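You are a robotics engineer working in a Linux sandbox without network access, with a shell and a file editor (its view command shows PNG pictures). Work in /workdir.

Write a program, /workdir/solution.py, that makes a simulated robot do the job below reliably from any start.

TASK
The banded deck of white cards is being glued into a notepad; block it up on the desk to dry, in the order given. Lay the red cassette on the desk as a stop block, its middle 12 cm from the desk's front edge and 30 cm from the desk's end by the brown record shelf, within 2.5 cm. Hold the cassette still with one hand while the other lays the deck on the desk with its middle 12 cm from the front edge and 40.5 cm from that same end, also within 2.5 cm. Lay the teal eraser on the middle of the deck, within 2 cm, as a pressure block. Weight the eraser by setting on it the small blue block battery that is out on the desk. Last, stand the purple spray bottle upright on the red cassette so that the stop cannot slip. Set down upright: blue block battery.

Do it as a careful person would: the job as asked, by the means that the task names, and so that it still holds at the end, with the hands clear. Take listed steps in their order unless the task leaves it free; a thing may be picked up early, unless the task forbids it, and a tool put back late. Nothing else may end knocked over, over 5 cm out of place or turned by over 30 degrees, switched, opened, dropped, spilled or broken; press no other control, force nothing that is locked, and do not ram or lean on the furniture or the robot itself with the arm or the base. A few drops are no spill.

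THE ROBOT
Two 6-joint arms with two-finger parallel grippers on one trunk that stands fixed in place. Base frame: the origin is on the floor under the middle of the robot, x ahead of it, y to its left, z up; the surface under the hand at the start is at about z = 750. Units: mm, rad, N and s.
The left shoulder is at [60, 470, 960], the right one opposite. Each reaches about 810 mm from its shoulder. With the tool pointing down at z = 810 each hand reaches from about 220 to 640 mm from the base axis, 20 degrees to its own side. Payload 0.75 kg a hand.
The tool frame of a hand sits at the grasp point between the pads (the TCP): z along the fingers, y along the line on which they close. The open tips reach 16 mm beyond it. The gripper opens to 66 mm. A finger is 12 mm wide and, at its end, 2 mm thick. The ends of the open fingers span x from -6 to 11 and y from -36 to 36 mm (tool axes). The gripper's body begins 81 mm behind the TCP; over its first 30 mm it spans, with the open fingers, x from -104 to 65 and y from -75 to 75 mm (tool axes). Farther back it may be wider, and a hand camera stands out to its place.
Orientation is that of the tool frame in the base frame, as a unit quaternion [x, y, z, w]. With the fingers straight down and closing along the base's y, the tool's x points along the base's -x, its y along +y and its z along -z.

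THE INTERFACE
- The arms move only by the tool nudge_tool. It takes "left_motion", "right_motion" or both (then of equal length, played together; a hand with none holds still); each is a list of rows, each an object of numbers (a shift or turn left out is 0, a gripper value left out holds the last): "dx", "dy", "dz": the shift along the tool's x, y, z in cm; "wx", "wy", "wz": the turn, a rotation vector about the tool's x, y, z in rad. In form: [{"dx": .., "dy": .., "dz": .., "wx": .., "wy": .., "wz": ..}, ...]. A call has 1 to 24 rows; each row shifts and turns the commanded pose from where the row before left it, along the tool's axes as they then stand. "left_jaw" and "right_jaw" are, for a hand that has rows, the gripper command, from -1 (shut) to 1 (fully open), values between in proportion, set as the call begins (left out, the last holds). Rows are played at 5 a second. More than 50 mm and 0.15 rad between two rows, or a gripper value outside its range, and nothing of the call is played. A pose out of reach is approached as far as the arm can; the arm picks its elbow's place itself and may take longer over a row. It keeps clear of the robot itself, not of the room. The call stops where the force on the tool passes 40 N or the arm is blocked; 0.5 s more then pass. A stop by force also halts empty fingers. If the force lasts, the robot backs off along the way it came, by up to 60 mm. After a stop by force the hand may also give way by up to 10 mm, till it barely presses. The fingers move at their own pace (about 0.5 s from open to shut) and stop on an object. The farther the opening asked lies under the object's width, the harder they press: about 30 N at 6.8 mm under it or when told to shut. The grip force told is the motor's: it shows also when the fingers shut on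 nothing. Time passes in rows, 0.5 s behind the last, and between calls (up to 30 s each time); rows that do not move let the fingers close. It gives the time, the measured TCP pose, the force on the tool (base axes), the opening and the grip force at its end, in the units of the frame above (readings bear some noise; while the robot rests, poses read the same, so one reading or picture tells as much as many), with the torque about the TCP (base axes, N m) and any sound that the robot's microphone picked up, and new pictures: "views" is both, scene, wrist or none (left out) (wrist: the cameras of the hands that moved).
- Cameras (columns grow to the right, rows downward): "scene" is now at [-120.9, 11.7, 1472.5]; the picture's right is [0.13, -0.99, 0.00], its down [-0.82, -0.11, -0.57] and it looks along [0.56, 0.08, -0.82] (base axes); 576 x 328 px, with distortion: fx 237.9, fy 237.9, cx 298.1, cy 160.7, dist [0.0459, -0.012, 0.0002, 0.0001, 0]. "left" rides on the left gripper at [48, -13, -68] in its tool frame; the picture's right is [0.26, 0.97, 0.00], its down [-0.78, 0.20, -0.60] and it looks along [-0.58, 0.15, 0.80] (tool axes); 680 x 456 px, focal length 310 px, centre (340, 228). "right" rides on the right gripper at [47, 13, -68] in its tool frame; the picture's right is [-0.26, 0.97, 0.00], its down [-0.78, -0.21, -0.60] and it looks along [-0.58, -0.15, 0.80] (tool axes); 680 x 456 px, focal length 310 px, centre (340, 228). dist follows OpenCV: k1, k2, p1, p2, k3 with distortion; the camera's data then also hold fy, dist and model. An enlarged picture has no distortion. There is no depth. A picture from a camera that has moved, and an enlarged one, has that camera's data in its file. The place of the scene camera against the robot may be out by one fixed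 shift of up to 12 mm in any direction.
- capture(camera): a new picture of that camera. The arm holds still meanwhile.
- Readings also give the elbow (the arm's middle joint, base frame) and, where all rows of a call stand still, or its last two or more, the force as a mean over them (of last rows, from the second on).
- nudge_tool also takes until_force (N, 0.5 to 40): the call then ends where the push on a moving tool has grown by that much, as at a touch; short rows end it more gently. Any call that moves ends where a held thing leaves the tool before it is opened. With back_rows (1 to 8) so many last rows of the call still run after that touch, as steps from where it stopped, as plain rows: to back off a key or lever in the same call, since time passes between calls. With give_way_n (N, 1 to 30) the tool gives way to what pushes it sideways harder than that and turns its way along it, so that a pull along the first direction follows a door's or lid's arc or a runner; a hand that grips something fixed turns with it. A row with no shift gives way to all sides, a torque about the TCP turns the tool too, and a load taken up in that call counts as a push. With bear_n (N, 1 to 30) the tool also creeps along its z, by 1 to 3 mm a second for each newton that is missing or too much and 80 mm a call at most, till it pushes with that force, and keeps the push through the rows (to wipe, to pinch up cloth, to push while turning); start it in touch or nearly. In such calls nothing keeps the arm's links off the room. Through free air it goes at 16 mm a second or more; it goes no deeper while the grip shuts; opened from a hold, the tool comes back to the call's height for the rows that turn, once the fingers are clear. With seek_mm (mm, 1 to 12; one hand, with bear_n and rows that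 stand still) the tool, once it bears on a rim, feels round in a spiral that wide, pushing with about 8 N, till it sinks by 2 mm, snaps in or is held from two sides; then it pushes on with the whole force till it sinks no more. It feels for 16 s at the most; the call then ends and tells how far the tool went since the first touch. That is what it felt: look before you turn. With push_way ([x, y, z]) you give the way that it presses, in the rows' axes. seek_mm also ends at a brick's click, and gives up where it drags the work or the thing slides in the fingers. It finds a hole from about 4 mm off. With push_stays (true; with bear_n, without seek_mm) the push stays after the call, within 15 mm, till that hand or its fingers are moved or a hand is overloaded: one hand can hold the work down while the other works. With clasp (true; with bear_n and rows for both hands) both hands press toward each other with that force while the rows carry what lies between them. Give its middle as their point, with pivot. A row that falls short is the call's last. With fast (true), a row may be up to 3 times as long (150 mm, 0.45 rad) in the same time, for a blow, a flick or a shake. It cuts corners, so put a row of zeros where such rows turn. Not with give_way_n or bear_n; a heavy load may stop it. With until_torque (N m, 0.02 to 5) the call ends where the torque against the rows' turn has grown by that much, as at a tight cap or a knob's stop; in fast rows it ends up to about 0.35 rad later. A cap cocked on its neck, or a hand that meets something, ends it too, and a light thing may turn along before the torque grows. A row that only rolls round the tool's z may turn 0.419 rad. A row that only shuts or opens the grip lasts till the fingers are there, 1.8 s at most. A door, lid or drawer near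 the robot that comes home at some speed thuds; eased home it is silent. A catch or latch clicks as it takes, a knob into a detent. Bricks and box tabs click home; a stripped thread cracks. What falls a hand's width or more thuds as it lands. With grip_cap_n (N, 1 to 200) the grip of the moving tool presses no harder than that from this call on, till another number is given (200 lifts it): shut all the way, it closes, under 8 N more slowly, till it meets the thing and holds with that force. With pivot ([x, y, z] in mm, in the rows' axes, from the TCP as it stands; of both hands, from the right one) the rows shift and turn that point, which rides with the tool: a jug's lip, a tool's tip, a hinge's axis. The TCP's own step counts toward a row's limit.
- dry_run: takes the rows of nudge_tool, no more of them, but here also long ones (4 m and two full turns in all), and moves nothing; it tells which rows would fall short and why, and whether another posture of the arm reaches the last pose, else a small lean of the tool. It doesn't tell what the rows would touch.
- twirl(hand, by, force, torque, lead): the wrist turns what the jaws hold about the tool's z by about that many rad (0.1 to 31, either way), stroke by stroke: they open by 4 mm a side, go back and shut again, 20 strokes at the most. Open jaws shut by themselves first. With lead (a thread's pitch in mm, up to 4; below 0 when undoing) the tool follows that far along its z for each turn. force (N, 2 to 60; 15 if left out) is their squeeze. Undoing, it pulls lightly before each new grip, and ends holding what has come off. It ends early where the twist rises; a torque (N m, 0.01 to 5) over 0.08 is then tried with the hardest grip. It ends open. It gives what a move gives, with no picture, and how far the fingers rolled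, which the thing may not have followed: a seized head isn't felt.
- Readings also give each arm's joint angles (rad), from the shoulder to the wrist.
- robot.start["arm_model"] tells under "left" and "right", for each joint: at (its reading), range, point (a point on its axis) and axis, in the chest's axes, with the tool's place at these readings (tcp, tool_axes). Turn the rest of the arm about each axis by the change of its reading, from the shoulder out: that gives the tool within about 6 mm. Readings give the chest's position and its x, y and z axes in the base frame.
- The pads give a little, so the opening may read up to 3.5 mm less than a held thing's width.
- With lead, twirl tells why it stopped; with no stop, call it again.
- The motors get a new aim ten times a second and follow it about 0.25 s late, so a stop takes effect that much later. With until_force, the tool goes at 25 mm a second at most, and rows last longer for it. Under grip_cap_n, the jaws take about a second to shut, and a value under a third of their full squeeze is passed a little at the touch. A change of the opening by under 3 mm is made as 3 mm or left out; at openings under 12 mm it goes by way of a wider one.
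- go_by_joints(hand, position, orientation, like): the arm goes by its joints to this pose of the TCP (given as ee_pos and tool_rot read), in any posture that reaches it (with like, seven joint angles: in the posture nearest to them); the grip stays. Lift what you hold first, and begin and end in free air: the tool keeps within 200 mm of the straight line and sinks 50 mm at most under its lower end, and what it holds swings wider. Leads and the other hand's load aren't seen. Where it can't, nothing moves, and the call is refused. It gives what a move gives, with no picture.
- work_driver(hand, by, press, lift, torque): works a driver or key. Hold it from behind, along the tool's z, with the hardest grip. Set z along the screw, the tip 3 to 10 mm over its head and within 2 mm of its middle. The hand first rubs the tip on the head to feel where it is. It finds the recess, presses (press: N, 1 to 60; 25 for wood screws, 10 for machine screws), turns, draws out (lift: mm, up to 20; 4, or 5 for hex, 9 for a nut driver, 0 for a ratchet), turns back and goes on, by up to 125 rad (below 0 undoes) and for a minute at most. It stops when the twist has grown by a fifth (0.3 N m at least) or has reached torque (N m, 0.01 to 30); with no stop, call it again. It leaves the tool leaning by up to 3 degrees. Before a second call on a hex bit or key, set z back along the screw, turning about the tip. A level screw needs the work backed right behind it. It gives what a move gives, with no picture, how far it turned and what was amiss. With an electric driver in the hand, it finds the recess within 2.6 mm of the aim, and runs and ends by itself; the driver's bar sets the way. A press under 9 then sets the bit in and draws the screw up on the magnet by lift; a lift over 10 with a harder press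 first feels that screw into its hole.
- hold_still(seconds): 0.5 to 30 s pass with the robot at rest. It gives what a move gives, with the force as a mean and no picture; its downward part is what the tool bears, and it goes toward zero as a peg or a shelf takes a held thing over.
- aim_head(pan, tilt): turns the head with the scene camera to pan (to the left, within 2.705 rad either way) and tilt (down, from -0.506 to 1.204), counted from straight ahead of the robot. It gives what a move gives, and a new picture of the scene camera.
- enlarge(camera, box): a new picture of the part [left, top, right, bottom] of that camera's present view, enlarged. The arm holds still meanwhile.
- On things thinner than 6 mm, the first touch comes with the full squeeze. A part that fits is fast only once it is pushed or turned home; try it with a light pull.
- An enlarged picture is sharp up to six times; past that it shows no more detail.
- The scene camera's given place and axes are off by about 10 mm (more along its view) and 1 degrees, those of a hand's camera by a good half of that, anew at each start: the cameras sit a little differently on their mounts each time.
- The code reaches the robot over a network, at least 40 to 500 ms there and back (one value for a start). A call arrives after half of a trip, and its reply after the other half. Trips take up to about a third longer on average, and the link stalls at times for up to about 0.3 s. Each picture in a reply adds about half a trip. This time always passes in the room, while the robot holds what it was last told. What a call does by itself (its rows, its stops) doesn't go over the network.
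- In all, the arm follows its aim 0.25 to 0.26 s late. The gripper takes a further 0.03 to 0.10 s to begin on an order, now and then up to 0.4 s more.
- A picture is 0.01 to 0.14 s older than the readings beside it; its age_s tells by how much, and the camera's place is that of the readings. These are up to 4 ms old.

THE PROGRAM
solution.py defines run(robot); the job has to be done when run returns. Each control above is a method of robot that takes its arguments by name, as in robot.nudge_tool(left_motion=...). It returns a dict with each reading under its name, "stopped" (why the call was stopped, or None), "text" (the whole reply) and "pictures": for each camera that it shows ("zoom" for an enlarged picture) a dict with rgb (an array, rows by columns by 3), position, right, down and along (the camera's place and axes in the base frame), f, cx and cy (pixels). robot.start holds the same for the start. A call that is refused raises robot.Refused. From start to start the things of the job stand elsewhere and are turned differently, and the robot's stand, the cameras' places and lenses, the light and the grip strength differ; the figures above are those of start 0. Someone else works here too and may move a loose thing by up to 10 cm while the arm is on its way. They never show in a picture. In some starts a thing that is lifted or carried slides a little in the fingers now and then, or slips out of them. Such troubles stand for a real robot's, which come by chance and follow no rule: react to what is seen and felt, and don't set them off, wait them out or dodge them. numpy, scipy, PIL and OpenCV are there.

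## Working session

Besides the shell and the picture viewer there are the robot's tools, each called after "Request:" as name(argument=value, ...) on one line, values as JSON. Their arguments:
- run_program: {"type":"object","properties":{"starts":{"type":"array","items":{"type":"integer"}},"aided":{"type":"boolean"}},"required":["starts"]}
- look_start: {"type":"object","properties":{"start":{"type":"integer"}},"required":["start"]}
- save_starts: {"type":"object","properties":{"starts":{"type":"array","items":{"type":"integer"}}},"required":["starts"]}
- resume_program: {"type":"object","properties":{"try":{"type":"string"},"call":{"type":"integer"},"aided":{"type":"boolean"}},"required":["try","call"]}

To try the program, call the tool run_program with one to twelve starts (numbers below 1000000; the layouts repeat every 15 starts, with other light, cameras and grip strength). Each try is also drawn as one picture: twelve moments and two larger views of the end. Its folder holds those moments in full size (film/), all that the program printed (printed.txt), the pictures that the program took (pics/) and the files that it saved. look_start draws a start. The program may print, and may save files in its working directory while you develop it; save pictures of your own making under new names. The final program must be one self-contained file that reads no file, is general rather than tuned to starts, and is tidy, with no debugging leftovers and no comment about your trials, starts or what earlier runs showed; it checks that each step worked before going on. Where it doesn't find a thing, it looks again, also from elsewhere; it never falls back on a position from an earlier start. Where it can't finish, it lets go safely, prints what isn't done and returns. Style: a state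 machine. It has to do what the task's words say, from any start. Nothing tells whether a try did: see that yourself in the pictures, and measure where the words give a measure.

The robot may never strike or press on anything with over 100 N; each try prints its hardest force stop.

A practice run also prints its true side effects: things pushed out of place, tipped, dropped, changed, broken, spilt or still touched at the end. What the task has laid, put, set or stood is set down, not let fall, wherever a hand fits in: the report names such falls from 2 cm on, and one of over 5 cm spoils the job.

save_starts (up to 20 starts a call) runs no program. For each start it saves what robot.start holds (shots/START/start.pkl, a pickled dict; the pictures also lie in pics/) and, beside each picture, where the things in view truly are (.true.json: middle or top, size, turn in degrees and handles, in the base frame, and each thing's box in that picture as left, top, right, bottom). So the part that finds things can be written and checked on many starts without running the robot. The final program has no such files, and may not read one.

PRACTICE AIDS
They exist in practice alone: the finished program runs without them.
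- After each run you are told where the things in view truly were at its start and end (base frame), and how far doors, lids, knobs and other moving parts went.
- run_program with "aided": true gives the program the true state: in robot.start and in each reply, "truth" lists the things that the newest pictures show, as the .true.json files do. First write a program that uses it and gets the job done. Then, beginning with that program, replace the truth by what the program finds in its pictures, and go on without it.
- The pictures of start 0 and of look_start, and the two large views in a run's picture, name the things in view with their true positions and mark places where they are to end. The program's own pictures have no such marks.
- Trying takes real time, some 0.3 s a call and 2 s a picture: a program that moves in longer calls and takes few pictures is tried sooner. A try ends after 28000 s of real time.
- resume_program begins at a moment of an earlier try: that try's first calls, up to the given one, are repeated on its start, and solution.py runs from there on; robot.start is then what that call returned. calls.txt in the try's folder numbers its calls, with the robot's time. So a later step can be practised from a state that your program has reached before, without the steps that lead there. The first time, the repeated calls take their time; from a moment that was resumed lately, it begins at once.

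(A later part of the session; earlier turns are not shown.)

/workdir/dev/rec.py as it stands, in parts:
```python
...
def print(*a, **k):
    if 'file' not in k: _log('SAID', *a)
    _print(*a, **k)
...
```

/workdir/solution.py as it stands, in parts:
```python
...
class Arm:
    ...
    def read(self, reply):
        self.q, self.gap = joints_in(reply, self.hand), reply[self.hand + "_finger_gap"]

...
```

Request:
run_program(starts=[30,31,34,36,37,43], aided=true)

```text
start 30: the program ran to its end; ended at 572 s after 257 calls; force stops 0; side effects: block battery tipped; picture: runs/011_start30/film.png
truly, at the start (base frame, mm): cassette middle [261.0, 133.0, 755.0], turned -90.0 degrees; desk front top [345.0, -700.0, 750.0], turned -90.0 degrees; banded card deck middle [268.0, -119.0, 755.0], turned -90.0 degrees; eraser middle [336.0, -198.0, 756.0], turned -90.0 degrees; block battery middle [476.0, -23.0, 774.0], turned 59.0 degrees; desk cleaner bottle middle [369.0, 183.0, 862.0], turned 48.0 degrees; desk cleaner bottle trigger middle [349.0, 160.0, 930.0], turned to -0.0 degrees (shut 0.0, open 20.0); card reader middle [585.0, -100.0, 763.0], turned -90.0 degrees; memory card middle [556.0, -9.0, 751.0], turned -80.0 degrees; usb dock middle [600.0, -220.0, 764.0], turned -90.0 degrees; memory card middle [566.0, 38.0, 751.0], turned -105.0 degrees; usb stick middle [555.0, -334.0, 754.0], turned -20.0 degrees; reader cord middle [633.0, -167.0, 754.0]; usb stick middle [597.0, -320.0, 754.0], turned -12.0 degrees; crumpled paper ball middle [551.0, 291.0, 770.0], turned -90.0 degrees
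truly, at the end (base frame, mm): cassette middle [318.0, 45.0, 755.0], turned -89.0 degrees; desk front top [345.0, -700.0, 750.0], turned -90.0 degrees; banded card deck middle [319.0, -61.0, 755.0], turned -89.0 degrees; eraser middle [287.0, -190.0, 756.0], turned -44.0 degrees; block battery middle [358.0, -51.0, 767.0], turned 124.0 degrees; desk cleaner bottle middle [369.0, 183.0, 862.0], turned 48.0 degrees; desk cleaner bottle trigger middle [349.0, 160.0, 930.0], turned to -0.0 degrees (shut 0.0, open 20.0); pitch wheel middle [555.0, -565.0, 790.0], turned to -0.0 degrees (shut -40.0, open 40.0); modulation wheel middle [555.0, -595.0, 790.0], turned to -0.0 degrees (shut 0.0, open 80.0)
truly, parts that move: desk cleaner bottle trigger turns from 0 (shut) to 20 (open) degrees: -0 at the start, -0 to -0 on the way, -0 at the end; pitch wheel turns from -40 (shut) to 40 (open) degrees: -0 at the start, -0 to -0 on the way, -0 at the end; volume slider slides from 0 (shut) to 44 (open) mm: 22 at the start, 22 to 22 on the way, 22 at the end; modulation wheel turns from 0 (shut) to 80 (open) degrees: -0 at the start, -0 to -0 on the way, -0 at the end; tape rewind key slides from 0 (shut) to 2 (open) mm: -0 at the start, -0 to -0 on the way, -0 at the end; tape play key slides from 0 (shut) to 2 (open) mm: -0 at the start, -0 to -0 on the way, -0 at the end; tape forward key slides from 0 (shut) to 2 (open) mm: -0 at the start, -0 to -0 on the way, -0 at the end; tape stop key slides from 0 (shut) to 2 (open) mm: -0 at the start, -0 to -0 on the way, -0 at the end
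CARRY: hook
GRASP: missed the battery
not done: deck, eraser, battery, bottle
t 571.7 calls 257 views 88 cpu 65

start 31: the program ran to its end; ended at 663 s after 300 calls; force stops 0; side effects: block battery tipped; picture: runs/011_start31/film.png
truly, at the start (base frame, mm): cassette middle [404.0, 250.0, 755.0], turned -90.0 degrees; desk front top [445.0, -650.0, 750.0], turned -90.0 degrees; banded card deck middle [423.0, -129.0, 755.0], turned -90.0 degrees; eraser middle [540.0, -113.0, 756.0], turned -90.0 degrees; block battery middle [555.0, 55.0, 774.0], turned -166.0 degrees; desk cleaner bottle middle [568.0, 208.0, 862.0], turned 117.0 degrees; desk cleaner bottle trigger middle [582.0, 181.0, 930.0], turned to -0.0 degrees (shut 0.0, open 20.0); card reader middle [685.0, -50.0, 763.0], turned -90.0 degrees; memory card middle [656.0, 41.0, 751.0], turned -80.0 degrees
truly, at the end (base frame, mm): cassette middle [419.0, 99.0, 755.0], turned -90.0 degrees; desk front top [445.0, -650.0, 750.0], turned -90.0 degrees; banded card deck middle [413.0, -7.0, 755.0], turned -90.0 degrees; eraser middle [417.0, 2.0, 767.0], turned -90.0 degrees; block battery middle [570.0, 49.0, 759.0], turned 109.0 degrees; desk cleaner bottle middle [529.0, 315.0, 862.0], turned 108.0 degrees; desk cleaner bottle trigger middle [538.0, 286.0, 930.0], turned to -0.0 degrees (shut 0.0, open 20.0)
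truly, parts that move: desk cleaner bottle trigger turns from 0 (shut) to 20 (open) degrees: -0 at the start, -0 to -0 on the way, -0 at the end; tape rewind key slides from 0 (shut) to 2 (open) mm: -0 at the start, -0 to -0 on the way, -0 at the end; tape play key slides from 0 (shut) to 2 (open) mm: -0 at the start, -0 to -0 on the way, -0 at the end; top drawer unit drawer slides from 0 (shut) to 455 (open) mm: 0 at the start, 0 to 0 on the way, 0 at the end; pitch wheel turns from -40 (shut) to 40 (open) degrees: -0 at the start, -0 to -0 on the way, -0 at the end; modulation wheel turns from 0 (shut) to 80 (open) degrees: -0 at the start, -0 to -0 on the way, -0 at the end; octave down button slides from 0 (shut) to 2 (open) mm: -0 at the start, -0 to -0 on the way, -0 at the end; tape eject key slides from 0 (shut) to 2 (open) mm: -0 at the start, -0 to -0 on the way, -0 at the end
CARRY: no free way for the left hand
CARRY: hook
not done: battery, bottle
t 663.0 calls 300 views 96 cpu 45

start 34: the program ran to its end; ended at 692 s after 309 calls; force stops 0; side effects: none; picture: runs/011_start34/film.png
truly, at the start (base frame, mm): cassette middle [325.0, 247.0, 755.0], turned -90.0 degrees; desk front top [395.0, -650.0, 750.0], turned -90.0 degrees; banded card deck middle [342.0, -97.0, 755.0], turned -90.0 degrees; eraser middle [493.0, -217.0, 756.0], turned -90.0 degrees; block battery middle [466.0, 40.0, 774.0], turned -124.0 degrees; desk cleaner bottle middle [440.0, 277.0, 862.0], turned 17.0 degrees; desk cleaner bottle trigger middle [411.0, 269.0, 930.0], turned to -0.0 degrees (shut 0.0, open 20.0); crumpled paper ball middle [601.0, 341.0, 770.0], turned -90.0 degrees; memory card middle [616.0, 88.0, 751.0], turned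 -105.0 degrees; mobile phone middle [670.0, 250.0, 754.0], turned -84.0 degrees; memory card middle [606.0, 41.0, 751.0], turned -80.0 degrees; card reader middle [635.0, -50.0, 763.0], turned -90.0 degrees
truly, at the end (base frame, mm): cassette middle [368.0, 96.0, 755.0], turned -90.0 degrees; desk front top [395.0, -650.0, 750.0], turned -90.0 degrees; banded card deck middle [365.0, -6.0, 755.0], turned -89.0 degrees; eraser middle [366.0, -1.0, 767.0], turned -89.0 degrees; block battery middle [366.0, -1.0, 797.0], turned -89.0 degrees; desk cleaner bottle middle [366.0, 88.0, 872.0], turned 90.0 degrees; desk cleaner bottle trigger middle [366.0, 58.0, 940.0], turned to -0.0 degrees (shut 0.0, open 20.0)
truly, parts that move: desk cleaner bottle trigger turns from 0 (shut) to 20 (open) degrees: -0 at the start, -0 to -0 on the way, -0 at the end; top drawer unit drawer slides from 0 (shut) to 455 (open) mm: 0 at the start, 0 to 0 on the way, 0 at the end; tape rewind key slides from 0 (shut) to 2 (open) mm: -0 at the start, -0 to -0 on the way, -0 at the end; tape play key slides from 0 (shut) to 2 (open) mm: -0 at the start, -0 to -0 on the way, -0 at the end; tape forward key slides from 0 (shut) to 2 (open) mm: -0 at the start, -0 to -0 on the way, -0 at the end; tape stop key slides from 0 (shut) to 2 (open) mm: -0 at the start, -0 to -0 on the way, -0 at the end; pitch wheel turns from -40 (shut) to 40 (open) degrees: -0 at the start, -0 to -0 on the way, -0 at the end; octave down button slides from 0 (shut) to 2 (open) mm: -0 at the start, -0 to -0 on the way, -0 at the end
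CARRY: hook
done
t 691.3 calls 309 views 101 cpu 54

start 36: the program ran to its end; ended at 822 s after 367 calls; force stops 0; side effects: none; picture: runs/011_start36/film.png
truly, at the start (base frame, mm): cassette middle [290.0, 119.0, 755.0], turned -90.0 degrees; banded card deck middle [278.0, -191.0, 755.0], turned -90.0 degrees; eraser middle [446.0, -252.0, 756.0], turned -90.0 degrees; block battery middle [419.0, 15.0, 774.0], turned 82.0 degrees; desk cleaner bottle middle [432.0, 195.0, 862.0], turned -64.0 degrees; desk cleaner bottle trigger middle [419.0, 222.0, 930.0], turned to -0.0 degrees (shut 0.0, open 20.0); memory card middle [556.0, -59.0, 751.0], turned -80.0 degrees; card reader middle [585.0, -150.0, 763.0], turned -90.0 degrees; memory card middle [566.0, -12.0, 751.0], turned -105.0 degrees; usb dock middle [600.0, -270.0, 764.0], turned -90.0 degrees; reader cord middle [633.0, -217.0, 754.0]; usb stick middle [555.0, -384.0, 754.0], turned -20.0 degrees; crumpled paper ball middle [551.0, 241.0, 770.0], turned -90.0 degrees
truly, at the end (base frame, mm): cassette middle [321.0, -5.0, 755.0], turned -90.0 degrees; desk front top [345.0, -750.0, 750.0], turned -90.0 degrees; banded card deck middle [315.0, -110.0, 755.0], turned -90.0 degrees; eraser middle [315.0, -107.0, 767.0], turned -90.0 degrees; block battery middle [317.0, -111.0, 797.0], turned 90.0 degrees; desk cleaner bottle middle [323.0, 3.0, 872.0], turned -90.0 degrees; desk cleaner bottle trigger middle [323.0, 33.0, 940.0], turned to -0.0 degrees (shut 0.0, open 20.0)
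truly, parts that move: desk cleaner bottle trigger turns from 0 (shut) to 20 (open) degrees: -0 at the start, -0 to -0 on the way, -0 at the end; tape rewind key slides from 0 (shut) to 2 (open) mm: -0 at the start, -0 to -0 on the way, -0 at the end; tape play key slides from 0 (shut) to 2 (open) mm: -0 at the start, -0 to -0 on the way, -0 at the end; tape forward key slides from 0 (shut) to 2 (open) mm: -0 at the start, -0 to -0 on the way, -0 at the end; tape eject key slides from 0 (shut) to 2 (open) mm: -0 at the start, -0 to -0 on the way, -0 at the end; tape stop key slides from 0 (shut) to 2 (open) mm: -0 at the start, -0 to -0 on the way, -0 at the end; pitch wheel turns from -40 (shut) to 40 (open) degrees: -0 at the start, -0 to -0 on the way, -0 at the end; modulation wheel turns from 0 (shut) to 80 (open) degrees: -0 at the start, -0 to -0 on the way, -0 at the end
CHECK: the eraser is not in its place
CARRY: hook
CARRY: stopped in row 23 (right hand): the held thing left the tool; the commanded pose is now the measured one
done
t 821.3 calls 367 views 123 cpu 56

start 37: the program ran to its end; ended at 550 s after 255 calls; force stops 0; side effects: block battery tipped; spray tipped; spray was dropped, not set down; picture: runs/011_start37/film.png
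truly, at the start (base frame, mm): cassette middle [430.0, 174.0, 755.0], turned -90.0 degrees; desk front top [445.0, -650.0, 750.0], turned -90.0 degrees; banded card deck middle [416.0, -123.0, 755.0], turned -90.0 degrees; eraser middle [526.0, -102.0, 756.0], turned -90.0 degrees; block battery middle [508.0, 101.0, 774.0], turned 66.0 degrees; desk cleaner bottle middle [565.0, 231.0, 862.0], turned -107.0 degrees; desk cleaner bottle trigger middle [573.0, 260.0, 930.0], turned to -0.0 degrees (shut 0.0, open 20.0); crumpled paper ball middle [651.0, 341.0, 770.0], turned -90.0 degrees; memory card middle [666.0, 88.0, 751.0], turned -105.0 degrees; mobile phone middle [720.0, 250.0, 754.0], turned -84.0 degrees; memory card middle [656.0, 41.0, 751.0], turned -80.0 degrees
truly, at the end (base frame, mm): cassette middle [416.0, 96.0, 755.0], turned -89.0 degrees; desk front top [445.0, -650.0, 750.0], turned -90.0 degrees; banded card deck middle [418.0, -7.0, 755.0], turned -90.0 degrees; eraser middle [419.0, -4.0, 767.0], turned -90.0 degrees; block battery middle [476.0, 99.0, 759.0], turned 0.0 degrees; desk cleaner bottle middle [587.0, 376.0, 769.0], turned 139.0 degrees
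truly, parts that move: desk cleaner bottle trigger turns from 0 (shut) to 20 (open) degrees: -0 at the start, -0 to -0 on the way, -0 at the end; tape rewind key slides from 0 (shut) to 2 (open) mm: -0 at the start, -0 to -0 on the way, -0 at the end; tape play key slides from 0 (shut) to 2 (open) mm: -0 at the start, -0 to -0 on the way, -0 at the end; top drawer unit drawer slides from 0 (shut) to 455 (open) mm: 0 at the start, 0 to 0 on the way, 0 at the end; pitch wheel turns from -40 (shut) to 40 (open) degrees: -0 at the start, -0 to -0 on the way, -0 at the end; tape forward key slides from 0 (shut) to 2 (open) mm: -0 at the start, -0 to -0 on the way, -0 at the end; microphone switch turns from -10 (shut) to 10 (open) degrees: -10 at the start, -10 to -10 on the way, -10 at the end; tape eject key slides from 0 (shut) to 2 (open) mm: -0 at the start, -0 to -0 on the way, -0 at the end
CARRY: hook
GRASP: missed the battery
not done: battery, bottle
t 550.4 calls 255 views 86 cpu 47

start 43: the program ran to its end; ended at 655 s after 300 calls; force stops 0; side effects: none; picture: runs/011_start43/film.png
truly, at the start (base frame, mm): cassette middle [277.0, 150.0, 755.0], turned -90.0 degrees; desk front top [345.0, -700.0, 750.0], turned -90.0 degrees; banded card deck middle [258.0, -129.0, 755.0], turned -90.0 degrees; eraser middle [418.0, -121.0, 756.0], turned -90.0 degrees; block battery middle [395.0, 64.0, 774.0], turned 44.0 degrees; desk cleaner bottle middle [422.0, 246.0, 862.0], turned -175.0 degrees; crumpled paper ball middle [551.0, 291.0, 770.0], turned -90.0 degrees; mobile phone middle [620.0, 200.0, 754.0], turned -84.0 degrees; memory card middle [566.0, 38.0, 751.0], turned -105.0 degrees; memory card middle [556.0,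 -9.0, 751.0], turned -80.0 degrees; card reader middle [585.0, -100.0, 763.0], turned -90.0 degrees; cassette middle [670.0, 70.0, 755.0], turned -82.0 degrees; usb dock middle [600.0, -220.0, 764.0], turned -90.0 degrees; reader cord middle [633.0, -167.0, 754.0]; tumbler middle [750.0, 280.0, 796.0], turned -90.0 degrees; usb stick middle [555.0, -334.0, 754.0], turned -20.0 degrees
truly, at the end (base frame, mm): cassette middle [320.0, 46.0, 755.0], turned -90.0 degrees; desk front top [345.0, -700.0, 750.0], turned -90.0 degrees; banded card deck middle [317.0, -58.0, 755.0], turned -91.0 degrees; eraser middle [318.0, -56.0, 767.0], turned -90.0 degrees; block battery middle [318.0, -57.0, 797.0], turned 90.0 degrees; desk cleaner bottle middle [318.0, 58.0, 872.0], turned -89.0 degrees; desk cleaner bottle trigger middle [318.0, 88.0, 940.0], turned to -0.0 degrees (shut 0.0, open 20.0); pitch wheel middle [555.0, -565.0, 790.0], turned to -0.0 degrees (shut -40.0, open 40.0); volume slider middle [555.0, -627.0, 813.0], slid to 22.0 (shut 0.0, open 44.0); modulation wheel middle [556.0, -595.0, 790.0], turned to -0.0 degrees (shut 0.0, open 80.0)
truly, parts that move: pitch wheel turns from -40 (shut) to 40 (open) degrees: -0 at the start, -0 to -0 on the way, -0 at the end; modulation wheel turns from 0 (shut) to 80 (open) degrees: -0 at the start, -0 to -0 on the way, -0 at the end; desk cleaner bottle trigger turns from 0 (shut) to 20 (open) degrees: -0 at the start, -0 to -0 on the way, -0 at the end; tape rewind key slides from 0 (shut) to 2 (open) mm: -0 at the start, -0 to -0 on the way, -0 at the end; tape play key slides from 0 (shut) to 2 (open) mm: -0 at the start, -0 to -0 on the way, -0 at the end; tape forward key slides from 0 (shut) to 2 (open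) mm: -0 at the start, -0 to -0 on the way, -0 at the end; tape stop key slides from 0 (shut) to 2 (open) mm: -0 at the start, -0 to -0 on the way, -0 at the end; microphone switch turns from -10 (shut) to 10 (open) degrees: -10 at the start, -10 to -10 on the way, -10 at the end
CARRY: hook
done
t 654.6 calls 300 views 103 cpu 55
```

```bash
cd /workdir; cat > dev/build.sh <<'E'
#!/bin/bash
# build.sh [dev [extra python lines] [extra file]]
cd /workdir
python3 - "$1" "$2" "$3" <<'P'
import glob,sys
s='\n\n\n'.join(open(f).read().strip('\n') for f in sorted(glob.glob('src/*.py')))+'\n'
if sys.argv[1]=='dev': s+=open('dev/rec.py').read()
if sys.argv[2]: s+=sys.argv[2]+'\n'+open('dev/'+sys.argv[3]).read()
compile(s,'solution.py','exec'); open('solution.py','w').write(s); print(len(s.split('\n')),'lines')
P
E
cat > dev/log.sh <<'E'
#!/bin/bash
# log.sh RUN from to [extra-exclude]
awk -v a=$2 -v b=$3 '$1>=a && $1<=b' /workdir/runs/$1/dbg.txt | grep -v "  gap\|  find\|view ${4:+\\|$4}" | sed 's/ dq \[[^]]*\]//; s/ q \[[^]]*\]//; s/\(err \[[^]]*\]\) \[[^]]*\]/\1/' | uniq | cut -c1-150
E
chmod +x dev/log.sh; grep -n HOOK runs/011*/dbg.txt; t=$(grep HOOK runs/011_start30/dbg.txt | awk '{print $1}'); dev/log.sh 011_start30 $t 9999 "travel\|watch"
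```

```text
runs/011_start30/dbg.txt:255: 363.8 #166 SAID HOOK drops battery (400.6 -43.7 796.0 y-107.6 t35.1)
runs/011_start31/dbg.txt:632: 498.2 #230 SAID HOOK drops battery (565.3 42.5 786.4 y-168.1 t33.9)
runs/011_start34/dbg.txt:241: 418.6 #177 SAID HOOK drops battery (360.2 -3.0 788.7 y94.4 t34.1)
runs/011_start36/dbg.txt:300: 446.6 #197 SAID HOOK drops battery (367.3 -45.8 790.8 y82.9 t33.7)
runs/011_start37/dbg.txt:239: 364.9 #169 SAID HOOK drops battery (471.7 52.4 797.9 y-98.7 t34.3)
runs/011_start43/dbg.txt:218: 378.2 #161 SAID HOOK drops battery (390.7 67.1 787.8 y48.0 t33.6)
 363.8 #166   glide right (399.5 -67.4 826.9 y-114.2 t54.4) err [1.1 2.5 2.3] F [2.1, 2.9, 3.9] gap 16.3
 363.8 #166 SAID HOOK drops battery (400.6 -43.7 796.0 y-107.6 t35.1)
 367.5 #168   glide right (401.0 -64.7 854.6 y-113.2 t54.8) err [-1.3 -0.5 -1.5] F [2.9, 2.9, -9.1] gap 66.0
 369.1 #169 SAID CARRY: hook
 369.1 #169 RECOVER
 369.1 #169 PUT_BACK
 374.5 #172   glide right (396.0 -103.8 882.6 y-113.2 t54.8) err [ 0.2 -0.6 -1.1] F [11.3, 8.6, -8.6] gap 50.0
 377.8 #174   glide right (390.8 -144.8 910.5 y-113.8 t54.9) err [-0.7 -1.1 -1.2] F [10.7, 8.9, -7.4] gap 66.0
 377.8 #175 search battery [59] True (364.8 -78.9 758.2 y173.0 t90.0) true(358.0 -51.0 750 y124 t75) sup 0.58 shown 1.00
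 384.3 #177 search battery [60] True (365.4 -76.3 762.7 y57.3 t90.0) true(358.0 -51.0 750 y124 t75) sup 0.59 shown 1.00
 384.3 #177 SEEK battery
 406.1 #184 search battery [61, 62, 63] False (365.4 -76.3 762.7 y57.3 t90.0) true(358.0 -51.0 750 y124 t75) sup 0.27 shown 3.00
 406.1 #184 refit battery [61, 62, 63] False (365.4 -76.3 762.7 y57.3 t90.0) true(358.0 -51.0 750 y124 t75) sup 0.27 shown 3.00
 436.2 #193 search battery [64, 65, 66] False (365.4 -76.3 762.7 y57.3 t90.0) true(358.0 -51.0 750 y124 t75) sup 0.43 shown 3.00
 436.2 #193 refit battery [64, 65, 66] True (353.6 -71.4 763.2 y50.9 t90.0) true(358.0 -51.0 750 y124 t75) sup 0.64 shown 3.00
 436.2 #193 PUT_ASIDE battery
 436.2 #193 APPROACH
 436.2 #193 NOPLAN battery
 436.2 #193 PUT_ASIDE battery
 436.2 #193 APPROACH
 436.2 #193 PLAN battery right (374.6 -48.2 773.7 y-132.3 t0.0) -> (427.1 -89.7 773.2 y-36.0 t0.0) grip 0 
 457.5 #199 search battery [67] True (358.3 -62.9 758.2 y106.5 t90.0) true(358.0 -51.0 750 y124 t75) sup 0.81 shown 0.43
 460.3 #200 refit battery [68] False (358.3 -62.9 758.2 y106.5 t90.0) true(358.0 -51.0 750 y124 t75) sup 0.19 shown 1.00
 460.3 #200 search battery [68] True (331.1 -77.5 767.1 y122.8 t90.0) true(358.0 -51.0 750 y124 t75) sup 0.58 shown 1.00
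 460.3 #200 PUT_ASIDE battery
 460.3 #200 APPROACH
 460.3 #200 PLAN battery right (360.3 -58.7 775.8 y-147.2 t20.0) -> (431.1 -102.5 784.4 y-102.2 t70.0) grip 1 
 466.6 #204 refit battery [70] True (327.9 -78.2 767.1 y119.6 t90.0) true(358.0 -51.0 750 y124 t75) sup 0.46 shown 1.00
 466.6 #204 search battery [70] True (356.7 -57.1 771.0 y32.5 t0.0) true(358.0 -51.0 750 y124 t75) sup 0.80 shown 1.00
 466.6 #204 PUT_ASIDE battery
 466.6 #204 APPROACH
 466.6 #204 PLAN battery right (357.9 -56.4 809.9 y-147.5 t10.0) -> (434.2 -53.2 788.6 y-147.5 t10.0) grip 0 
 474.1 #208 refit battery [72] True (352.7 -58.1 770.9 y32.5 t0.0) true(358.0 -51.0 750 y124 t75) sup 0.46 shown 1.00
 474.1 #208 search battery [72] False (352.7 -58.1 770.9 y32.5 t0.0) true(358.0 -51.0 750 y124 t75) sup 0.46 shown 1.00
 477.5 #209   glide right (346.9 -61.9 857.1 y-147.5 t10.0) err [-1.1  0.9 -0.5] F [-9.2, -13.7, 1.6] gap 66.0
 478.5 #210 refit battery [73] True (353.3 -57.2 771.0 y38.8 t0.0) true(358.0 -51.0 750 y124 t75) sup 0.52 shown 1.00
 478.5 #210 refit battery [72, 73] True (353.3 -58.3 770.9 y34.4 t0.0) true(358.0 -51.0 750 y124 t75) sup 0.46 shown 2.00
 478.5 #210 GRASP
 481.5 #212   glide right (349.8 -60.7 841.3 y-145.6 t10.0) err [0.4 0.4 2.5] F [1.7, 4.2, 5.2] gap 50.0
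 482.8 #213   glide right (349.8 -60.7 841.3 y-145.6 t10.0) err [ 1.4 -0.2  1.3] F [-9.2, -12.9, 1.3] gap 50.0
 485.0 #214   glide right (354.4 -57.5 809.8 y-145.6 t10.0) err [ 0.4  0.6 -0.4] F [-8.7, -10.8, 3.4] gap 50.0
 486.3 #215 SAID GRASP: missed the battery
 486.3 #215 RECOVER
 489.6 #217   glide right (349.1 -61.9 858.9 y-145.7 t10.0) err [ 1.6  0.2 -1.5] F [0.2, -1.4, -8.8] gap 24.1
 496.0 #221 PUT_ASIDE battery
 496.0 #221 APPROACH
 496.0 #221 PLAN battery right (356.0 -56.5 809.4 y-145.6 t0.0) -> (431.1 -51.3 788.2 y-55.6 t0.0) grip 0 
 505.6 #225 refit battery [77] True (354.5 -60.3 770.8 y48.7 t0.0) true(358.0 -51.0 750 y124 t75) sup 0.64 shown 1.00
 505.6 #225 search battery [77] False (354.5 -60.3 770.8 y48.7 t0.0) true(358.0 -51.0 750 y124 t75) sup 0.64 shown 1.00
 509.4 #226   glide right (356.7 -57.8 857.3 y-131.3 t0.0) err [ 1.5 -0.5 -1.9] F [-11.0, -14.9, 0.1] gap 66.0
 510.4 #227 refit battery [78] False (354.5 -60.3 770.8 y48.7 t0.0) true(358.0 -51.0 750 y124 t75) sup 0.43 shown 1.00
 512.6 #228   glide right (327.1 -76.3 894.4 y-145.6 t0.0) err [ 0.7  1.4 -2.3] F [7.5, 12.4, -4.3] gap 66.0
 513.6 #229 refit battery [79] True (352.5 -61.7 770.8 y50.9 t0.0) true(358.0 -51.0 750 y124 t75) sup 0.53 shown 1.00
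 513.6 #229 search battery [79] True (388.2 -40.6 758.1 y-57.0 t90.0) true(358.0 -51.0 750 y124 t75) sup 0.75 shown 1.00
 513.6 #229 PUT_ASIDE eraser
 513.6 #229 APPROACH
 513.6 #229 PLAN eraser right (324.2 -77.4 777.8 y-89.2 t0.0) -> (300.7 -201.5 768.4 y-44.2 t0.0) grip 1 
 521.4 #232 search battery [80] False (388.2 -40.6 758.1 y-57.0 t90.0) true(358.0 -51.0 750 y124 t75) sup 0.42 shown 1.00
 524.1 #233 refit eraser [81] True (321.7 -64.6 759.2 y-87.4 t0.0) true(315.0 -63.0 761 y-87 t0) sup 0.80 shown 1.00
 526.4 #234   glide right (322.2 -75.3 808.9 y-87.4 t0.0) err [-1.3 -0.5 -0.2] F [-7.1, -12.6, 4.1] gap 66.0
 527.3 #235 refit eraser [82] True (321.4 -65.7 759.9 y-87.6 t0.0) true(315.0 -63.0 761 y-87 t0) sup 0.80 shown 1.00
 527.3 #235 refit eraser [81, 82] True (321.5 -65.8 760.2 y-87.5 t0.0) true(315.0 -63.0 761 y-87 t0) sup 0.83 shown 2.00
 527.3 #235 GRASP
 530.3 #237   glide right (321.9 -76.5 793.9 y-87.5 t0.0) err [0.5 0.8 0.8] F [1.8, 3.0, 5.5] gap 37.7
 531.9 #238   glide right (321.9 -76.5 778.9 y-87.5 t0.0) err [-1.3 -1.3 -0.6] F [2.1, 3.6, 5.6] gap 37.7
 534.8 #240   glide right (321.3 -77.6 789.6 y-86.9 t0.2) err [ 0.6  1.2 -0.5] F [-0.6, -1.7, -9.4] gap 20.7
 535.8 #241 load eraser [-0.7  0.3  1.5 -0.   0.  -0.1] (322.1 -64.4 772.3 y-87.0 t0.2) true(315.0 -61.0 773 y-87 t0) gap 20.7
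 540.9 #243 load eraser [-0.6  0.2  0.8 -0.  -0.  -0.1] (291.7 -194.9 771.5 y-43.9 t0.2) true(286.0 -192.0 772 y-44 t0) gap 20.7
 540.9 #243 SET_DOWN
 542.6 #244   glide right (301.0 -202.0 774.7 y-44.1 t0.0) err [2.3 1.1 2.9] F [-6.9, -7.8, 4.5] gap 20.7
 543.9 #245   glide right (301.0 -202.0 774.7 y-44.1 t0.0) err [ 1.1 -0.8 -1.5] F [-1.7, -3.5, 3.6] gap 20.7
 545.3 #246   glide right (301.0 -202.0 774.7 y-44.1 t0.0) err [-0.1 -0.3 -1.5] F [5.6, 5.6, -9.4] gap 20.7
 546.6 #247   glide right (301.0 -202.0 769.7 y-44.1 t0.0) err [-0.4  0.4  1.3] F [2.5, 1.8, 5.3] gap 20.7
 548.4 #248   pressed right (300.6 -201.0 767.4 y-43.9 t0.2) F [2.0, -0.4, 11.3] gap 20.7
 552.2 #250   glide right (299.8 -201.9 795.9 y-43.8 t0.2) err [2.8 2.8 6.2] F [-0.2, -1.2, -9.4] gap 37.7
 552.2 #250 CHECK
 556.7 #253   glide right (325.5 -224.7 853.4 y-44.1 t0.0) err [-2.7 -1.3 -2.8] F [-1.4, 0.0, -10.4] gap 66.0
 557.6 #254 refit eraser [86, 87] True (292.6 -192.9 750.1 y-44.3 t0.0) true(287.0 -190.0 750 y-44 t0) sup 0.82 shown 2.00
 557.6 #254 PUT_ASIDE battery
 557.6 #254 APPROACH
 557.6 #254 NOPLAN battery
 557.6 #254 PLAN battery right (359.7 -59.1 767.4 y-147.0 t50.0) -> (418.1 -141.8 783.7 y123.0 t40.0) grip 1 {'ignoring': [Thing(name='deck', size=(10
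 557.6 #254 PUT_ASIDE deck
 557.6 #254 APPROACH
 557.6 #254 NOPLAN deck
 557.6 #254 PLAN deck right (324.7 -61.6 765.8 y-89.4 t0.0) -> (395.3 -291.6 768.0 y-134.4 t0.0) grip 0 {'ignoring': [Thing(name='battery', size=(26, 
 557.6 #254 PUT_ASIDE battery
 557.6 #254 APPROACH
 557.6 #254 NOPLAN battery
 557.6 #254 PLAN battery right (359.7 -59.1 767.4 y-147.0 t50.0) -> (463.9 -132.1 783.7 y-12.0 t40.0) grip 1 {'ignoring': [Thing(name='deck', size=(10
 557.6 #254 PUT_ASIDE deck
 557.6 #254 APPROACH
 557.6 #254 NOPLAN deck
 557.6 #254 PLAN deck right (324.7 -63.8 766.2 y-89.4 t10.0) -> (413.0 -272.9 768.4 y-89.4 t10.0) grip 0 {'ignoring': [Thing(name='battery', size=(26,
 557.6 #254 PUT_ASIDE battery
 557.6 #254 APPROACH
 557.6 #254 NOPLAN battery
 557.6 #254 PLAN battery right (357.9 -60.3 765.5 y33.0 t30.0) -> (451.5 -81.3 785.8 y-102.0 t60.0) grip 1 {'ignoring': [Thing(name='deck', size=(100,
 557.6 #254 PUT_ASIDE deck
 557.6 #254 APPROACH
 557.6 #254 NOPLAN deck
 557.6 #254 PLAN deck right (324.7 -63.8 766.2 y-89.4 t10.0) -> (393.0 -275.1 768.4 y90.6 t10.0) grip 1 {'ignoring': [Thing(name='battery', size=(26, 
 557.6 #254 PUT_ASIDE battery
 557.6 #254 APPROACH
 557.6 #254 NOPLAN battery
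 557.6 #254 PLAN battery right (361.2 -58.2 768.3 y-147.0 t40.0) -> (450.9 -43.9 782.0 y78.0 t50.0) grip 1 {'ignoring': [Thing(name='deck', size=(100,
 557.6 #254 PUT_ASIDE deck
 557.6 #254 APPROACH
 557.6 #254 NOPLAN deck
 557.6 #254 PLAN deck right (324.7 -63.8 766.2 y-89.4 t10.0) -> (331.9 -294.0 768.4 y0.6 t10.0) grip 0 {'ignoring': [Thing(name='battery', size=(26, 1
 557.6 #254 PUT_ASIDE battery
 557.6 #254 GIVE_UP
 566.4 #256   glide right (324.0 -225.1 902.9 y-43.8 t0.4) err [ 0.4 -1.1  0.4] F [0.1, 0.3, -8.7] gap 66.0
 571.7 #257 SAID not done: deck, eraser, battery, bottle
 571.7 #257 END cassette (327.0 41.9 751.8 y-89.2 t0.2) true(318.0 45.0 750 y-89 t0)
 571.7 #257 END deck (324.7 -64.9 747.5 y-89.4 t0.0) true(319.0 -61.0 750 y-89 t0)
 571.7 #257 END eraser (292.6 -192.9 750.1 y-44.3 t0.0) true(287.0 -190.0 750 y-44 t0)
 571.7 #257 END battery (388.2 -40.6 758.1 y-57.0 t90.0) true(358.0 -51.0 750 y124 t75)
 571.7 #257 END bottle (385.2 185.3 749.7 y45.3 t0.0) true(375.4 190.1 750 y48 t0)
 571.7 #257 SAID t 571.7 calls 257 views 88 cpu 65
```

```bash
cd /workdir; dev/log.sh 011_start37 364 9999 "watch" | head -90; grep -n "no free way" -B12 runs/011_start31/dbg.txt | grep -v "  gap\|find\|view " | cut -c1-150
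```

```text
 364.9 #169   glide left (450.3 45.2 825.2 y-40.0 t59.0) err [-0.4 -0.5 -1.4] F [-7.8, 14.7, 4.2] gap 25.4
 364.9 #169 SAID HOOK drops battery (471.7 52.4 797.9 y-98.7 t34.3)
 368.2 #171   glide left (449.9 44.7 849.8 y-39.1 t58.7) err [ 0.5  0.7 -2. ] F [9.4, -15.2, -8.4] gap 65.3
 369.6 #172 SAID CARRY: hook
 369.6 #172 RECOVER
 369.6 #172 PUT_BACK
 375.3 #175   glide left (408.3 39.8 873.2 y-39.7 t58.8) err [-0.5 -0.5 -1.1] F [8.2, -16.2, -7.9] gap 58.6
 378.5 #177   glide left (365.1 33.4 897.4 y-39.9 t58.7) err [-1.2  1.   1.4] F [5.9, -14.0, -7.9] gap 65.9
 387.3 #180   travel left (200.0 420.0 1100.0 y151.4 t0.0) err [-1.1 -2.   1.2] gap 65.9
 387.3 #181 search battery [58] True (468.3 89.9 759.5 y-174.3 t90.0) true(463.0 113.0 750 y1 t90) sup 0.75 shown 1.00
 387.3 #181 SEEK battery
 406.9 #188 search battery [59, 60, 61] True (460.4 87.6 763.3 y-85.9 t90.0) true(463.0 113.0 750 y1 t90) sup 0.57 shown 3.00
 406.9 #188 PUT_ASIDE battery
 406.9 #188 APPROACH
 406.9 #188 NOPLAN battery
 406.9 #188 PUT_ASIDE battery
 406.9 #188 APPROACH
 406.9 #188 NOPLAN battery
 406.9 #188 DRAG
 415.6 #190   travel left (469.2 123.8 880.8 y64.1 t10.0) err [ 2.2 -2.   5.6] gap 65.9
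 416.8 #192 refit battery [63] False (460.4 87.6 763.3 y-85.9 t90.0) true(463.0 113.0 750 y1 t90) sup 0.49 shown 1.00
 416.8 #192 search battery [63] True (464.0 109.7 751.0 y106.6 t0.0) true(463.0 113.0 750 y1 t90) sup 0.72 shown 1.00
 416.8 #192 APPROACH
 416.8 #192 PLAN battery left (457.6 107.8 787.7 y16.6 t20.0) -> (412.2 -6.1 812.0 y0.2 t20.0) grip 1 
 422.6 #194   travel left (461.3 108.9 879.6 y16.6 t20.0) err [ 0.1  1.2 -0.9] gap 65.9
 423.8 #196 refit battery [65] True (464.0 108.4 751.1 y111.3 t0.0) true(463.0 113.0 750 y1 t90) sup 0.63 shown 1.00
 423.8 #196 search battery [65] False (464.0 108.4 751.1 y111.3 t0.0) true(463.0 113.0 750 y1 t90) sup 0.63 shown 1.00
 427.4 #197   glide left (442.5 100.0 833.0 y21.3 t20.0) err [-0.1 -0.5 -0.2] F [2.7, -2.5, 5.4] gap 65.9
 428.4 #198 refit battery [66] True (461.4 106.6 751.2 y112.9 t0.0) true(463.0 113.0 750 y1 t90) sup 0.45 shown 1.00
 428.4 #198 refit battery [65, 66] True (463.9 108.2 751.3 y116.1 t0.0) true(463.0 113.0 750 y1 t90) sup 0.50 shown 2.00
 428.4 #198 GRASP
 431.6 #200   glide left (448.1 100.5 818.2 y26.1 t20.0) err [ 0.9 -0.1  1.1] F [-10.4, 12.4, 2.2] gap 58.1
 433.8 #201   glide left (457.9 105.3 788.1 y26.1 t20.0) err [ 0.3 -0.6  1.6] F [-6.6, 7.5, 4.6] gap 58.1
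 435.2 #202 TRULY MOVED block battery [463.0, 113.0, 763.0] 1.0 -> [471.0, 103.0, 759.0] 1.0 90
 435.2 #202 SAID GRASP: missed the battery
 435.2 #202 RECOVER
 438.6 #204   glide left (443.5 97.1 834.0 y26.6 t20.0) err [ 1.3 -1.9  4.9] F [5.6, -6.6, -6.0] gap 24.0
 445.3 #207   travel left (200.0 420.0 1100.0 y151.4 t0.0) err [-2.7  1.5  1.5] gap 24.0
 445.3 #208 search battery [68] True (474.6 78.8 759.5 y-172.7 t90.0) true(471.0 103.0 750 y1 t90) sup 0.74 shown 1.00
 445.3 #208 PUT_ASIDE battery
 445.3 #208 APPROACH
 445.3 #208 NOPLAN battery
 445.3 #208 PUT_ASIDE battery
 445.3 #208 APPROACH
 445.3 #208 NOPLAN battery
 445.3 #208 DRAG
 453.9 #210   travel left (412.4 127.4 852.1 y157.3 t20.0) err [-1.2  2.  -2.5] gap 65.6
 455.1 #212 refit battery [70] True (473.3 74.7 759.7 y-179.3 t90.0) true(471.0 103.0 750 y1 t90) sup 0.79 shown 1.00
 457.4 #213   glide left (462.2 104.8 812.6 y150.7 t20.0) err [-0.1 -0.8 -1.2] F [-10.8, 9.4, 2.4] gap 65.6
 458.4 #214 refit battery [71] True (471.5 77.4 759.8 y179.9 t90.0) true(471.0 103.0 750 y1 t90) sup 0.74 shown 1.00
 458.4 #214 refit battery [70, 71] True (471.5 77.2 759.9 y179.5 t90.0) true(471.0 103.0 750 y1 t90) sup 0.73 shown 2.00
 461.8 #216   glide left (469.8 102.3 794.6 y149.5 t20.0) err [-0.8  0.9 -1.7] F [-11.4, 10.2, 5.7] gap 6.8
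 463.2 #217   glide left (469.8 102.3 787.6 y149.5 t20.0) err [ 0.6 -0.6 -0.6] F [-10.5, 11.0, 3.5] gap 6.8
 465.4 #218   pressed left (473.4 98.3 787.4 y149.2 t20.9) F [-7.5, 7.4, 9.2] gap 6.8
 465.4 #218 refit battery [72] True (474.1 73.7 759.3 y180.0 t90.0) true(474.0 100.0 750 y1 t90) sup 0.64 shown 0.80
 469.1 #219   glide left (528.8 121.2 785.4 y149.2 t20.9) err [ 2.2 -3.   7.9] F [-14.9, 10.7, 3.5] gap 6.8
 472.5 #220 TRULY MOVED desk cleaner bottle [565.0, 231.0, 862.0] -107.0 -> [548.0, 217.0, 865.0] -107.0 16
 472.5 #220   glide left (515.1 127.8 855.7 y149.5 t21.9) err [ -1.2   0.2 -11.4] F [17.9, -13.1, -12.5] gap 6.8
 474.1 #221 TRULY MOVED desk cleaner bottle [548.0, 217.0, 865.0] -107.0 -> [598.0, 388.0, 767.0] 119.0 114
 475.0 #222 TRULY MOVED desk cleaner bottle [598.0, 388.0, 767.0] 119.0 -> [587.0, 376.0, 769.0] 139.0 101
 475.0 #222 refit battery [73] False (529.5 96.7 759.3 y180.0 t90.0) true(474.0 100.0 750 y1 t90) sup 0.01 shown 1.00
 475.0 #222 search battery [73] False (529.5 96.7 759.3 y180.0 t90.0) true(474.0 100.0 750 y1 t90) sup 0.01 shown 1.00
 475.0 #222 SEEK battery
 493.9 #229 search battery [74, 75, 76] True (473.8 74.5 761.1 y180.0 t90.0) true(474.0 100.0 750 y1 t90) sup 0.78 shown 3.00
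 493.9 #229 PUT_ASIDE battery
 493.9 #229 APPROACH
 493.9 #229 NOPLAN battery
 493.9 #229 PUT_ASIDE battery
 493.9 #229 APPROACH
 493.9 #229 NOPLAN battery
 493.9 #229 DRAG
 502.8 #231   travel left (473.8 130.2 870.6 y90.0 t0.0) err [ 1.2  0.6 -0.9] gap 65.9
 504.0 #233 refit battery [78] True (473.0 73.4 760.9 y180.0 t90.0) true(474.0 100.0 750 y1 t90) sup 0.76 shown 1.00
 506.3 #234   glide left (473.0 94.1 815.5 y90.0 t0.0) err [ 0.5 -0.4  0.8] F [-17.3, 16.1, 2.5] gap 65.9
 507.2 #235 refit battery [79] True (473.2 75.2 760.7 y-179.7 t90.0) true(474.0 100.0 750 y1 t90) sup 0.73 shown 1.00
 507.2 #235 refit battery [78, 79] True (473.3 75.5 759.7 y-179.5 t90.0) true(474.0 100.0 750 y1 t90) sup 0.72 shown 2.00
 510.9 #237   glide left (473.1 96.2 794.2 y90.5 t0.0) err [-0.2  0.   3.7] F [2.4, -3.8, 5.2] gap 5.4
 512.3 #238   glide left (473.1 96.2 794.2 y90.5 t0.0) err [ 0.1 -1.3  0.7] F [-17.5, 15.5, 2.9] gap 5.4
 513.9 #239   glide left (473.1 96.2 787.2 y90.5 t0.0) err [ 0.3 -1.4  1.9] F [4.1, -3.7, 5.0] gap 5.4
 516.1 #240   pressed left (474.9 95.0 784.6 y90.4 t0.6) F [0.7, -1.9, 11.0] gap 5.4
 516.1 #240 refit battery [80] True (477.0 74.4 759.9 y-176.2 t90.0) true(475.0 99.0 750 y1 t90) sup 0.60 shown 0.71
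 519.7 #241   glide left (530.3 117.9 782.6 y90.4 t0.6) err [ 2.4 -3.8 12.7] F [-26.0, 17.9, 0.9] gap 5.4
 523.1 #242   glide left (531.5 115.3 861.4 y90.5 t1.9) err [ 0.8  1.3 -2.8] F [1.0, -0.9, -8.3] gap 5.4
 525.7 #244 refit battery [81] False (532.4 97.4 759.9 y-176.2 t90.0) true(476.0 99.0 750 y0 t90) sup 0.01 shown 1.00
 525.7 #244 search battery [81] True (474.5 93.4 750.9 y-0.7 t0.0) true(476.0 99.0 750 y0 t90) sup 0.68 shown 0.62
 525.7 #244 APPROACH
 525.7 #244 PLAN battery left (474.1 93.4 789.9 y179.3 t20.0) -> (418.9 -5.6 814.2 y90.2 t20.0) grip 0 
 533.2 #246   travel left (412.1 94.2 857.8 y179.3 t20.0) err [-1.4  0.3 -5. ] gap 65.6
 534.4 #248 refit battery [83] False (474.5 93.4 750.9 y-0.7 t0.0) true(476.0 99.0 750 y0 t90) sup 0.05 shown 1.00
 534.4 #248 search battery [83] True (470.2 118.3 763.9 y-75.4 t90.0) true(476.0 99.0 750 y0 t90) sup 0.74 shown 1.00
220- 352.6 #159 refit battery [52] True (556.2 52.8 747.9 y15.1 t0.0) true(555.0 55.0 750 y-166 t0) sup 0.85 shown 1.00
221- 352.6 #159 refit battery [51, 52] True (556.3 52.5 747.4 y14.5 t0.0) true(555.0 55.0 750 y-166 t0) sup 0.93 shown 2.00
222- 352.6 #159 GRASP
224- 356.4 #161   glide left (533.0 46.4 810.5 y14.5 t30.0) err [ 1.1 -1.3  4.3] [-0.5  0.1  0. ] dq [-1. -6. -1.  2. -3. -5.] F [-17.8, 23.9, 1.7] ga
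225- 357.8 #162   glide left (533.0 46.4 810.5 y14.5 t30.0) err [-0.   0.8 -1. ] [-0.1  0.1 -0.1] dq [-1. -4. 13. -3. -9.  7.] F [3.5, -5.0, 4.0] gap 
226- 359.9 #163   glide left (548.5 50.5 782.8 y14.5 t30.0) err [-0.   0.   2.6] [-0.1  0.2 -0.3] dq [ 1. -8.  9. -4. -2.  7.] F [-19.5, 20.9, 4.9] ga
227- 361.3 #164   glide left (548.5 50.5 782.8 y14.5 t30.0) err [ 1.  -1.7 -0.6] [0.1 0.  0.1] dq [  1.  19. -36.   3.  17. -11.] F [-19.7, 23.8, 3.7]
229- 365.4 #166   glide left (550.1 48.9 820.6 y14.2 t30.4) err [ 1.  -1.3  2.1] [-0.1 -0.4 -0. ] dq [ -2.  14. -38.  12.  21. -16.] F [2.3, -3.3, -8.
231- 366.4 #167 load battery [ 0.1 -0.2 -1.   0.   0.   0. ] (559.3 49.2 787.6 y14.2 t0.1) true(557.0 53.0 792 y-166 t0) gap 16.4
232: 366.4 #167 SAID CARRY: no free way for the left hand
```

```bash
cd /workdir; dev/log.sh 011_start31 498 9999 "watch\|travel\|glide" | cut -c1-130 | head -70
```

```text
 498.2 #230 SAID HOOK drops battery (565.3 42.5 786.4 y-168.1 t33.9)
 503.2 #233 SAID CARRY: hook
 503.2 #233 RECOVER
 503.2 #233 PUT_BACK
 519.6 #242 search battery [77] True (553.9 48.9 748.2 y-72.9 t0.0) true(566.0 53.0 750 y108 t90) sup 0.72 shown 1.00
 519.6 #242 SEEK battery
 545.7 #250 search battery [78, 79, 80] True (589.5 55.5 755.9 y-72.4 t90.0) true(566.0 53.0 750 y108 t90) sup 0.75 shown 3.00
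 545.7 #250 PUT_ASIDE battery
 545.7 #250 APPROACH
 545.7 #250 NOPLAN battery
 545.7 #250 PUT_ASIDE battery
 545.7 #250 APPROACH
 545.7 #250 NOPLAN battery
 545.7 #250 DRAG
 554.9 #253 search battery [81] True (554.4 47.6 748.2 y-76.1 t0.0) true(566.0 53.0 750 y108 t90) sup 0.69 shown 0.98
 557.5 #254 refit battery [82] False (554.4 47.6 748.2 y-76.1 t0.0) true(566.0 53.0 750 y108 t90) sup 0.28 shown 1.00
 557.5 #254 search battery [82] True (587.8 58.9 756.4 y-70.6 t90.0) true(566.0 53.0 750 y108 t90) sup 0.65 shown 1.00
 562.2 #256 refit battery [83] True (587.5 57.8 756.1 y-71.9 t90.0) true(566.0 53.0 750 y108 t90) sup 0.61 shown 1.00
 562.2 #256 refit battery [82, 83] True (587.7 57.8 755.8 y-71.5 t90.0) true(566.0 53.0 750 y108 t90) sup 0.66 shown 2.00
 569.7 #260   pressed left (563.8 52.1 781.4 y138.5 t31.1) F [-1.1, -0.3, 9.1] gap 6.2
 569.7 #260 refit battery [84] True (590.7 56.9 755.5 y-71.7 t90.0) true(569.0 51.0 750 y108 t90) sup 0.55 shown 0.76
 579.6 #264 refit battery [85] False (535.3 79.8 755.5 y-71.7 t90.0) true(568.0 53.0 750 y108 t90) sup -0.06 shown 1.00
 579.6 #264 search battery [85] True (545.2 44.3 756.6 y108.9 t90.0) true(568.0 53.0 750 y108 t90) sup 0.64 shown 1.00
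 579.6 #264 PUT_ASIDE battery
 579.6 #264 APPROACH
 579.6 #264 NOPLAN battery
 579.6 #264 PUT_ASIDE battery
 579.6 #264 APPROACH
 579.6 #264 NOPLAN battery
 579.6 #264 DRAG
 598.1 #271 refit battery [87] True (546.6 41.4 756.2 y108.7 t90.0) true(568.0 53.0 750 y108 t90) sup 0.77 shown 1.00
 601.5 #273 refit battery [88] True (546.0 41.5 754.9 y107.7 t90.0) true(568.0 53.0 750 y108 t90) sup 0.76 shown 1.00
 601.5 #273 refit battery [87, 88] True (546.1 41.5 753.8 y108.2 t90.0) true(568.0 53.0 750 y108 t90) sup 0.79 shown 2.00
 609.1 #277   pressed left (566.7 57.7 779.4 y-71.8 t30.5) F [-2.3, 1.7, 8.7] gap 6.2
 609.1 #277 refit battery [89] True (546.9 40.0 754.1 y108.4 t90.0) true(568.0 51.0 750 y108 t90) sup 0.59 shown 0.53
 618.9 #281 refit battery [90] False (491.5 63.0 754.1 y108.4 t90.0) true(568.0 51.0 750 y109 t90) sup -0.00 shown 1.00
 618.9 #281 search battery [90] True (589.8 54.6 756.6 y-71.2 t90.0) true(568.0 51.0 750 y109 t90) sup 0.77 shown 0.95
 618.9 #281 PUT_ASIDE battery
 618.9 #281 APPROACH
 618.9 #281 NOPLAN battery
 618.9 #281 PUT_ASIDE battery
 618.9 #281 APPROACH
 618.9 #281 NOPLAN battery
 618.9 #281 DRAG
 630.1 #286 refit battery [92] True (591.6 55.9 756.5 y-71.5 t90.0) true(568.0 51.0 750 y109 t90) sup 0.66 shown 1.00
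 633.5 #288 refit battery [93] True (589.1 56.2 756.3 y-70.7 t90.0) true(568.0 51.0 750 y109 t90) sup 0.64 shown 1.00
 633.5 #288 refit battery [92, 93] True (589.0 55.5 756.7 y-71.9 t90.0) true(568.0 51.0 750 y109 t90) sup 0.69 shown 2.00
 641.0 #292   pressed left (562.6 47.9 781.4 y167.6 t40.6) F [-11.0, 12.8, 10.4] gap 5.3
 641.0 #292 refit battery [94] True (590.9 53.6 756.6 y-71.6 t90.0) true(570.0 49.0 750 y108 t90) sup 0.54 shown 0.77
 650.7 #296 refit battery [95] False (535.4 76.6 756.6 y-71.6 t90.0) true(570.0 49.0 750 y109 t90) sup 0.02 shown 0.64
 650.7 #296 search battery [95] True (548.5 39.0 756.8 y108.5 t90.0) true(570.0 49.0 750 y109 t90) sup 0.63 shown 1.00
 650.7 #296 PUT_ASIDE battery
 650.7 #296 APPROACH
 650.7 #296 NOPLAN battery
 650.7 #296 PUT_ASIDE battery
 650.7 #296 APPROACH
 650.7 #296 NOPLAN battery
 650.7 #296 GIVE_UP
 663.0 #300 SAID not done: battery, bottle
 663.0 #300 END cassette (421.3 97.9 747.8 y-89.9 t0.0) true(419.0 99.0 750 y-90 t0)
 663.0 #300 END deck (418.7 -4.3 748.0 y-90.0 t0.0) true(413.0 -7.0 750 y-90 t0)
 663.0 #300 END eraser (418.4 -0.6 760.9 y-89.8 t0.0) true(417.0 2.0 761 y-90 t0)
 663.0 #300 END battery (548.5 39.0 756.8 y108.5 t90.0) true(570.0 49.0 750 y109 t90)
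 663.0 #300 END bottle (526.0 321.1 750.1 y108.4 t0.1) true(526.1 324.0 750 y108 t0)
 663.0 #300 SAID t 663.0 calls 300 views 96 cpu 45
```

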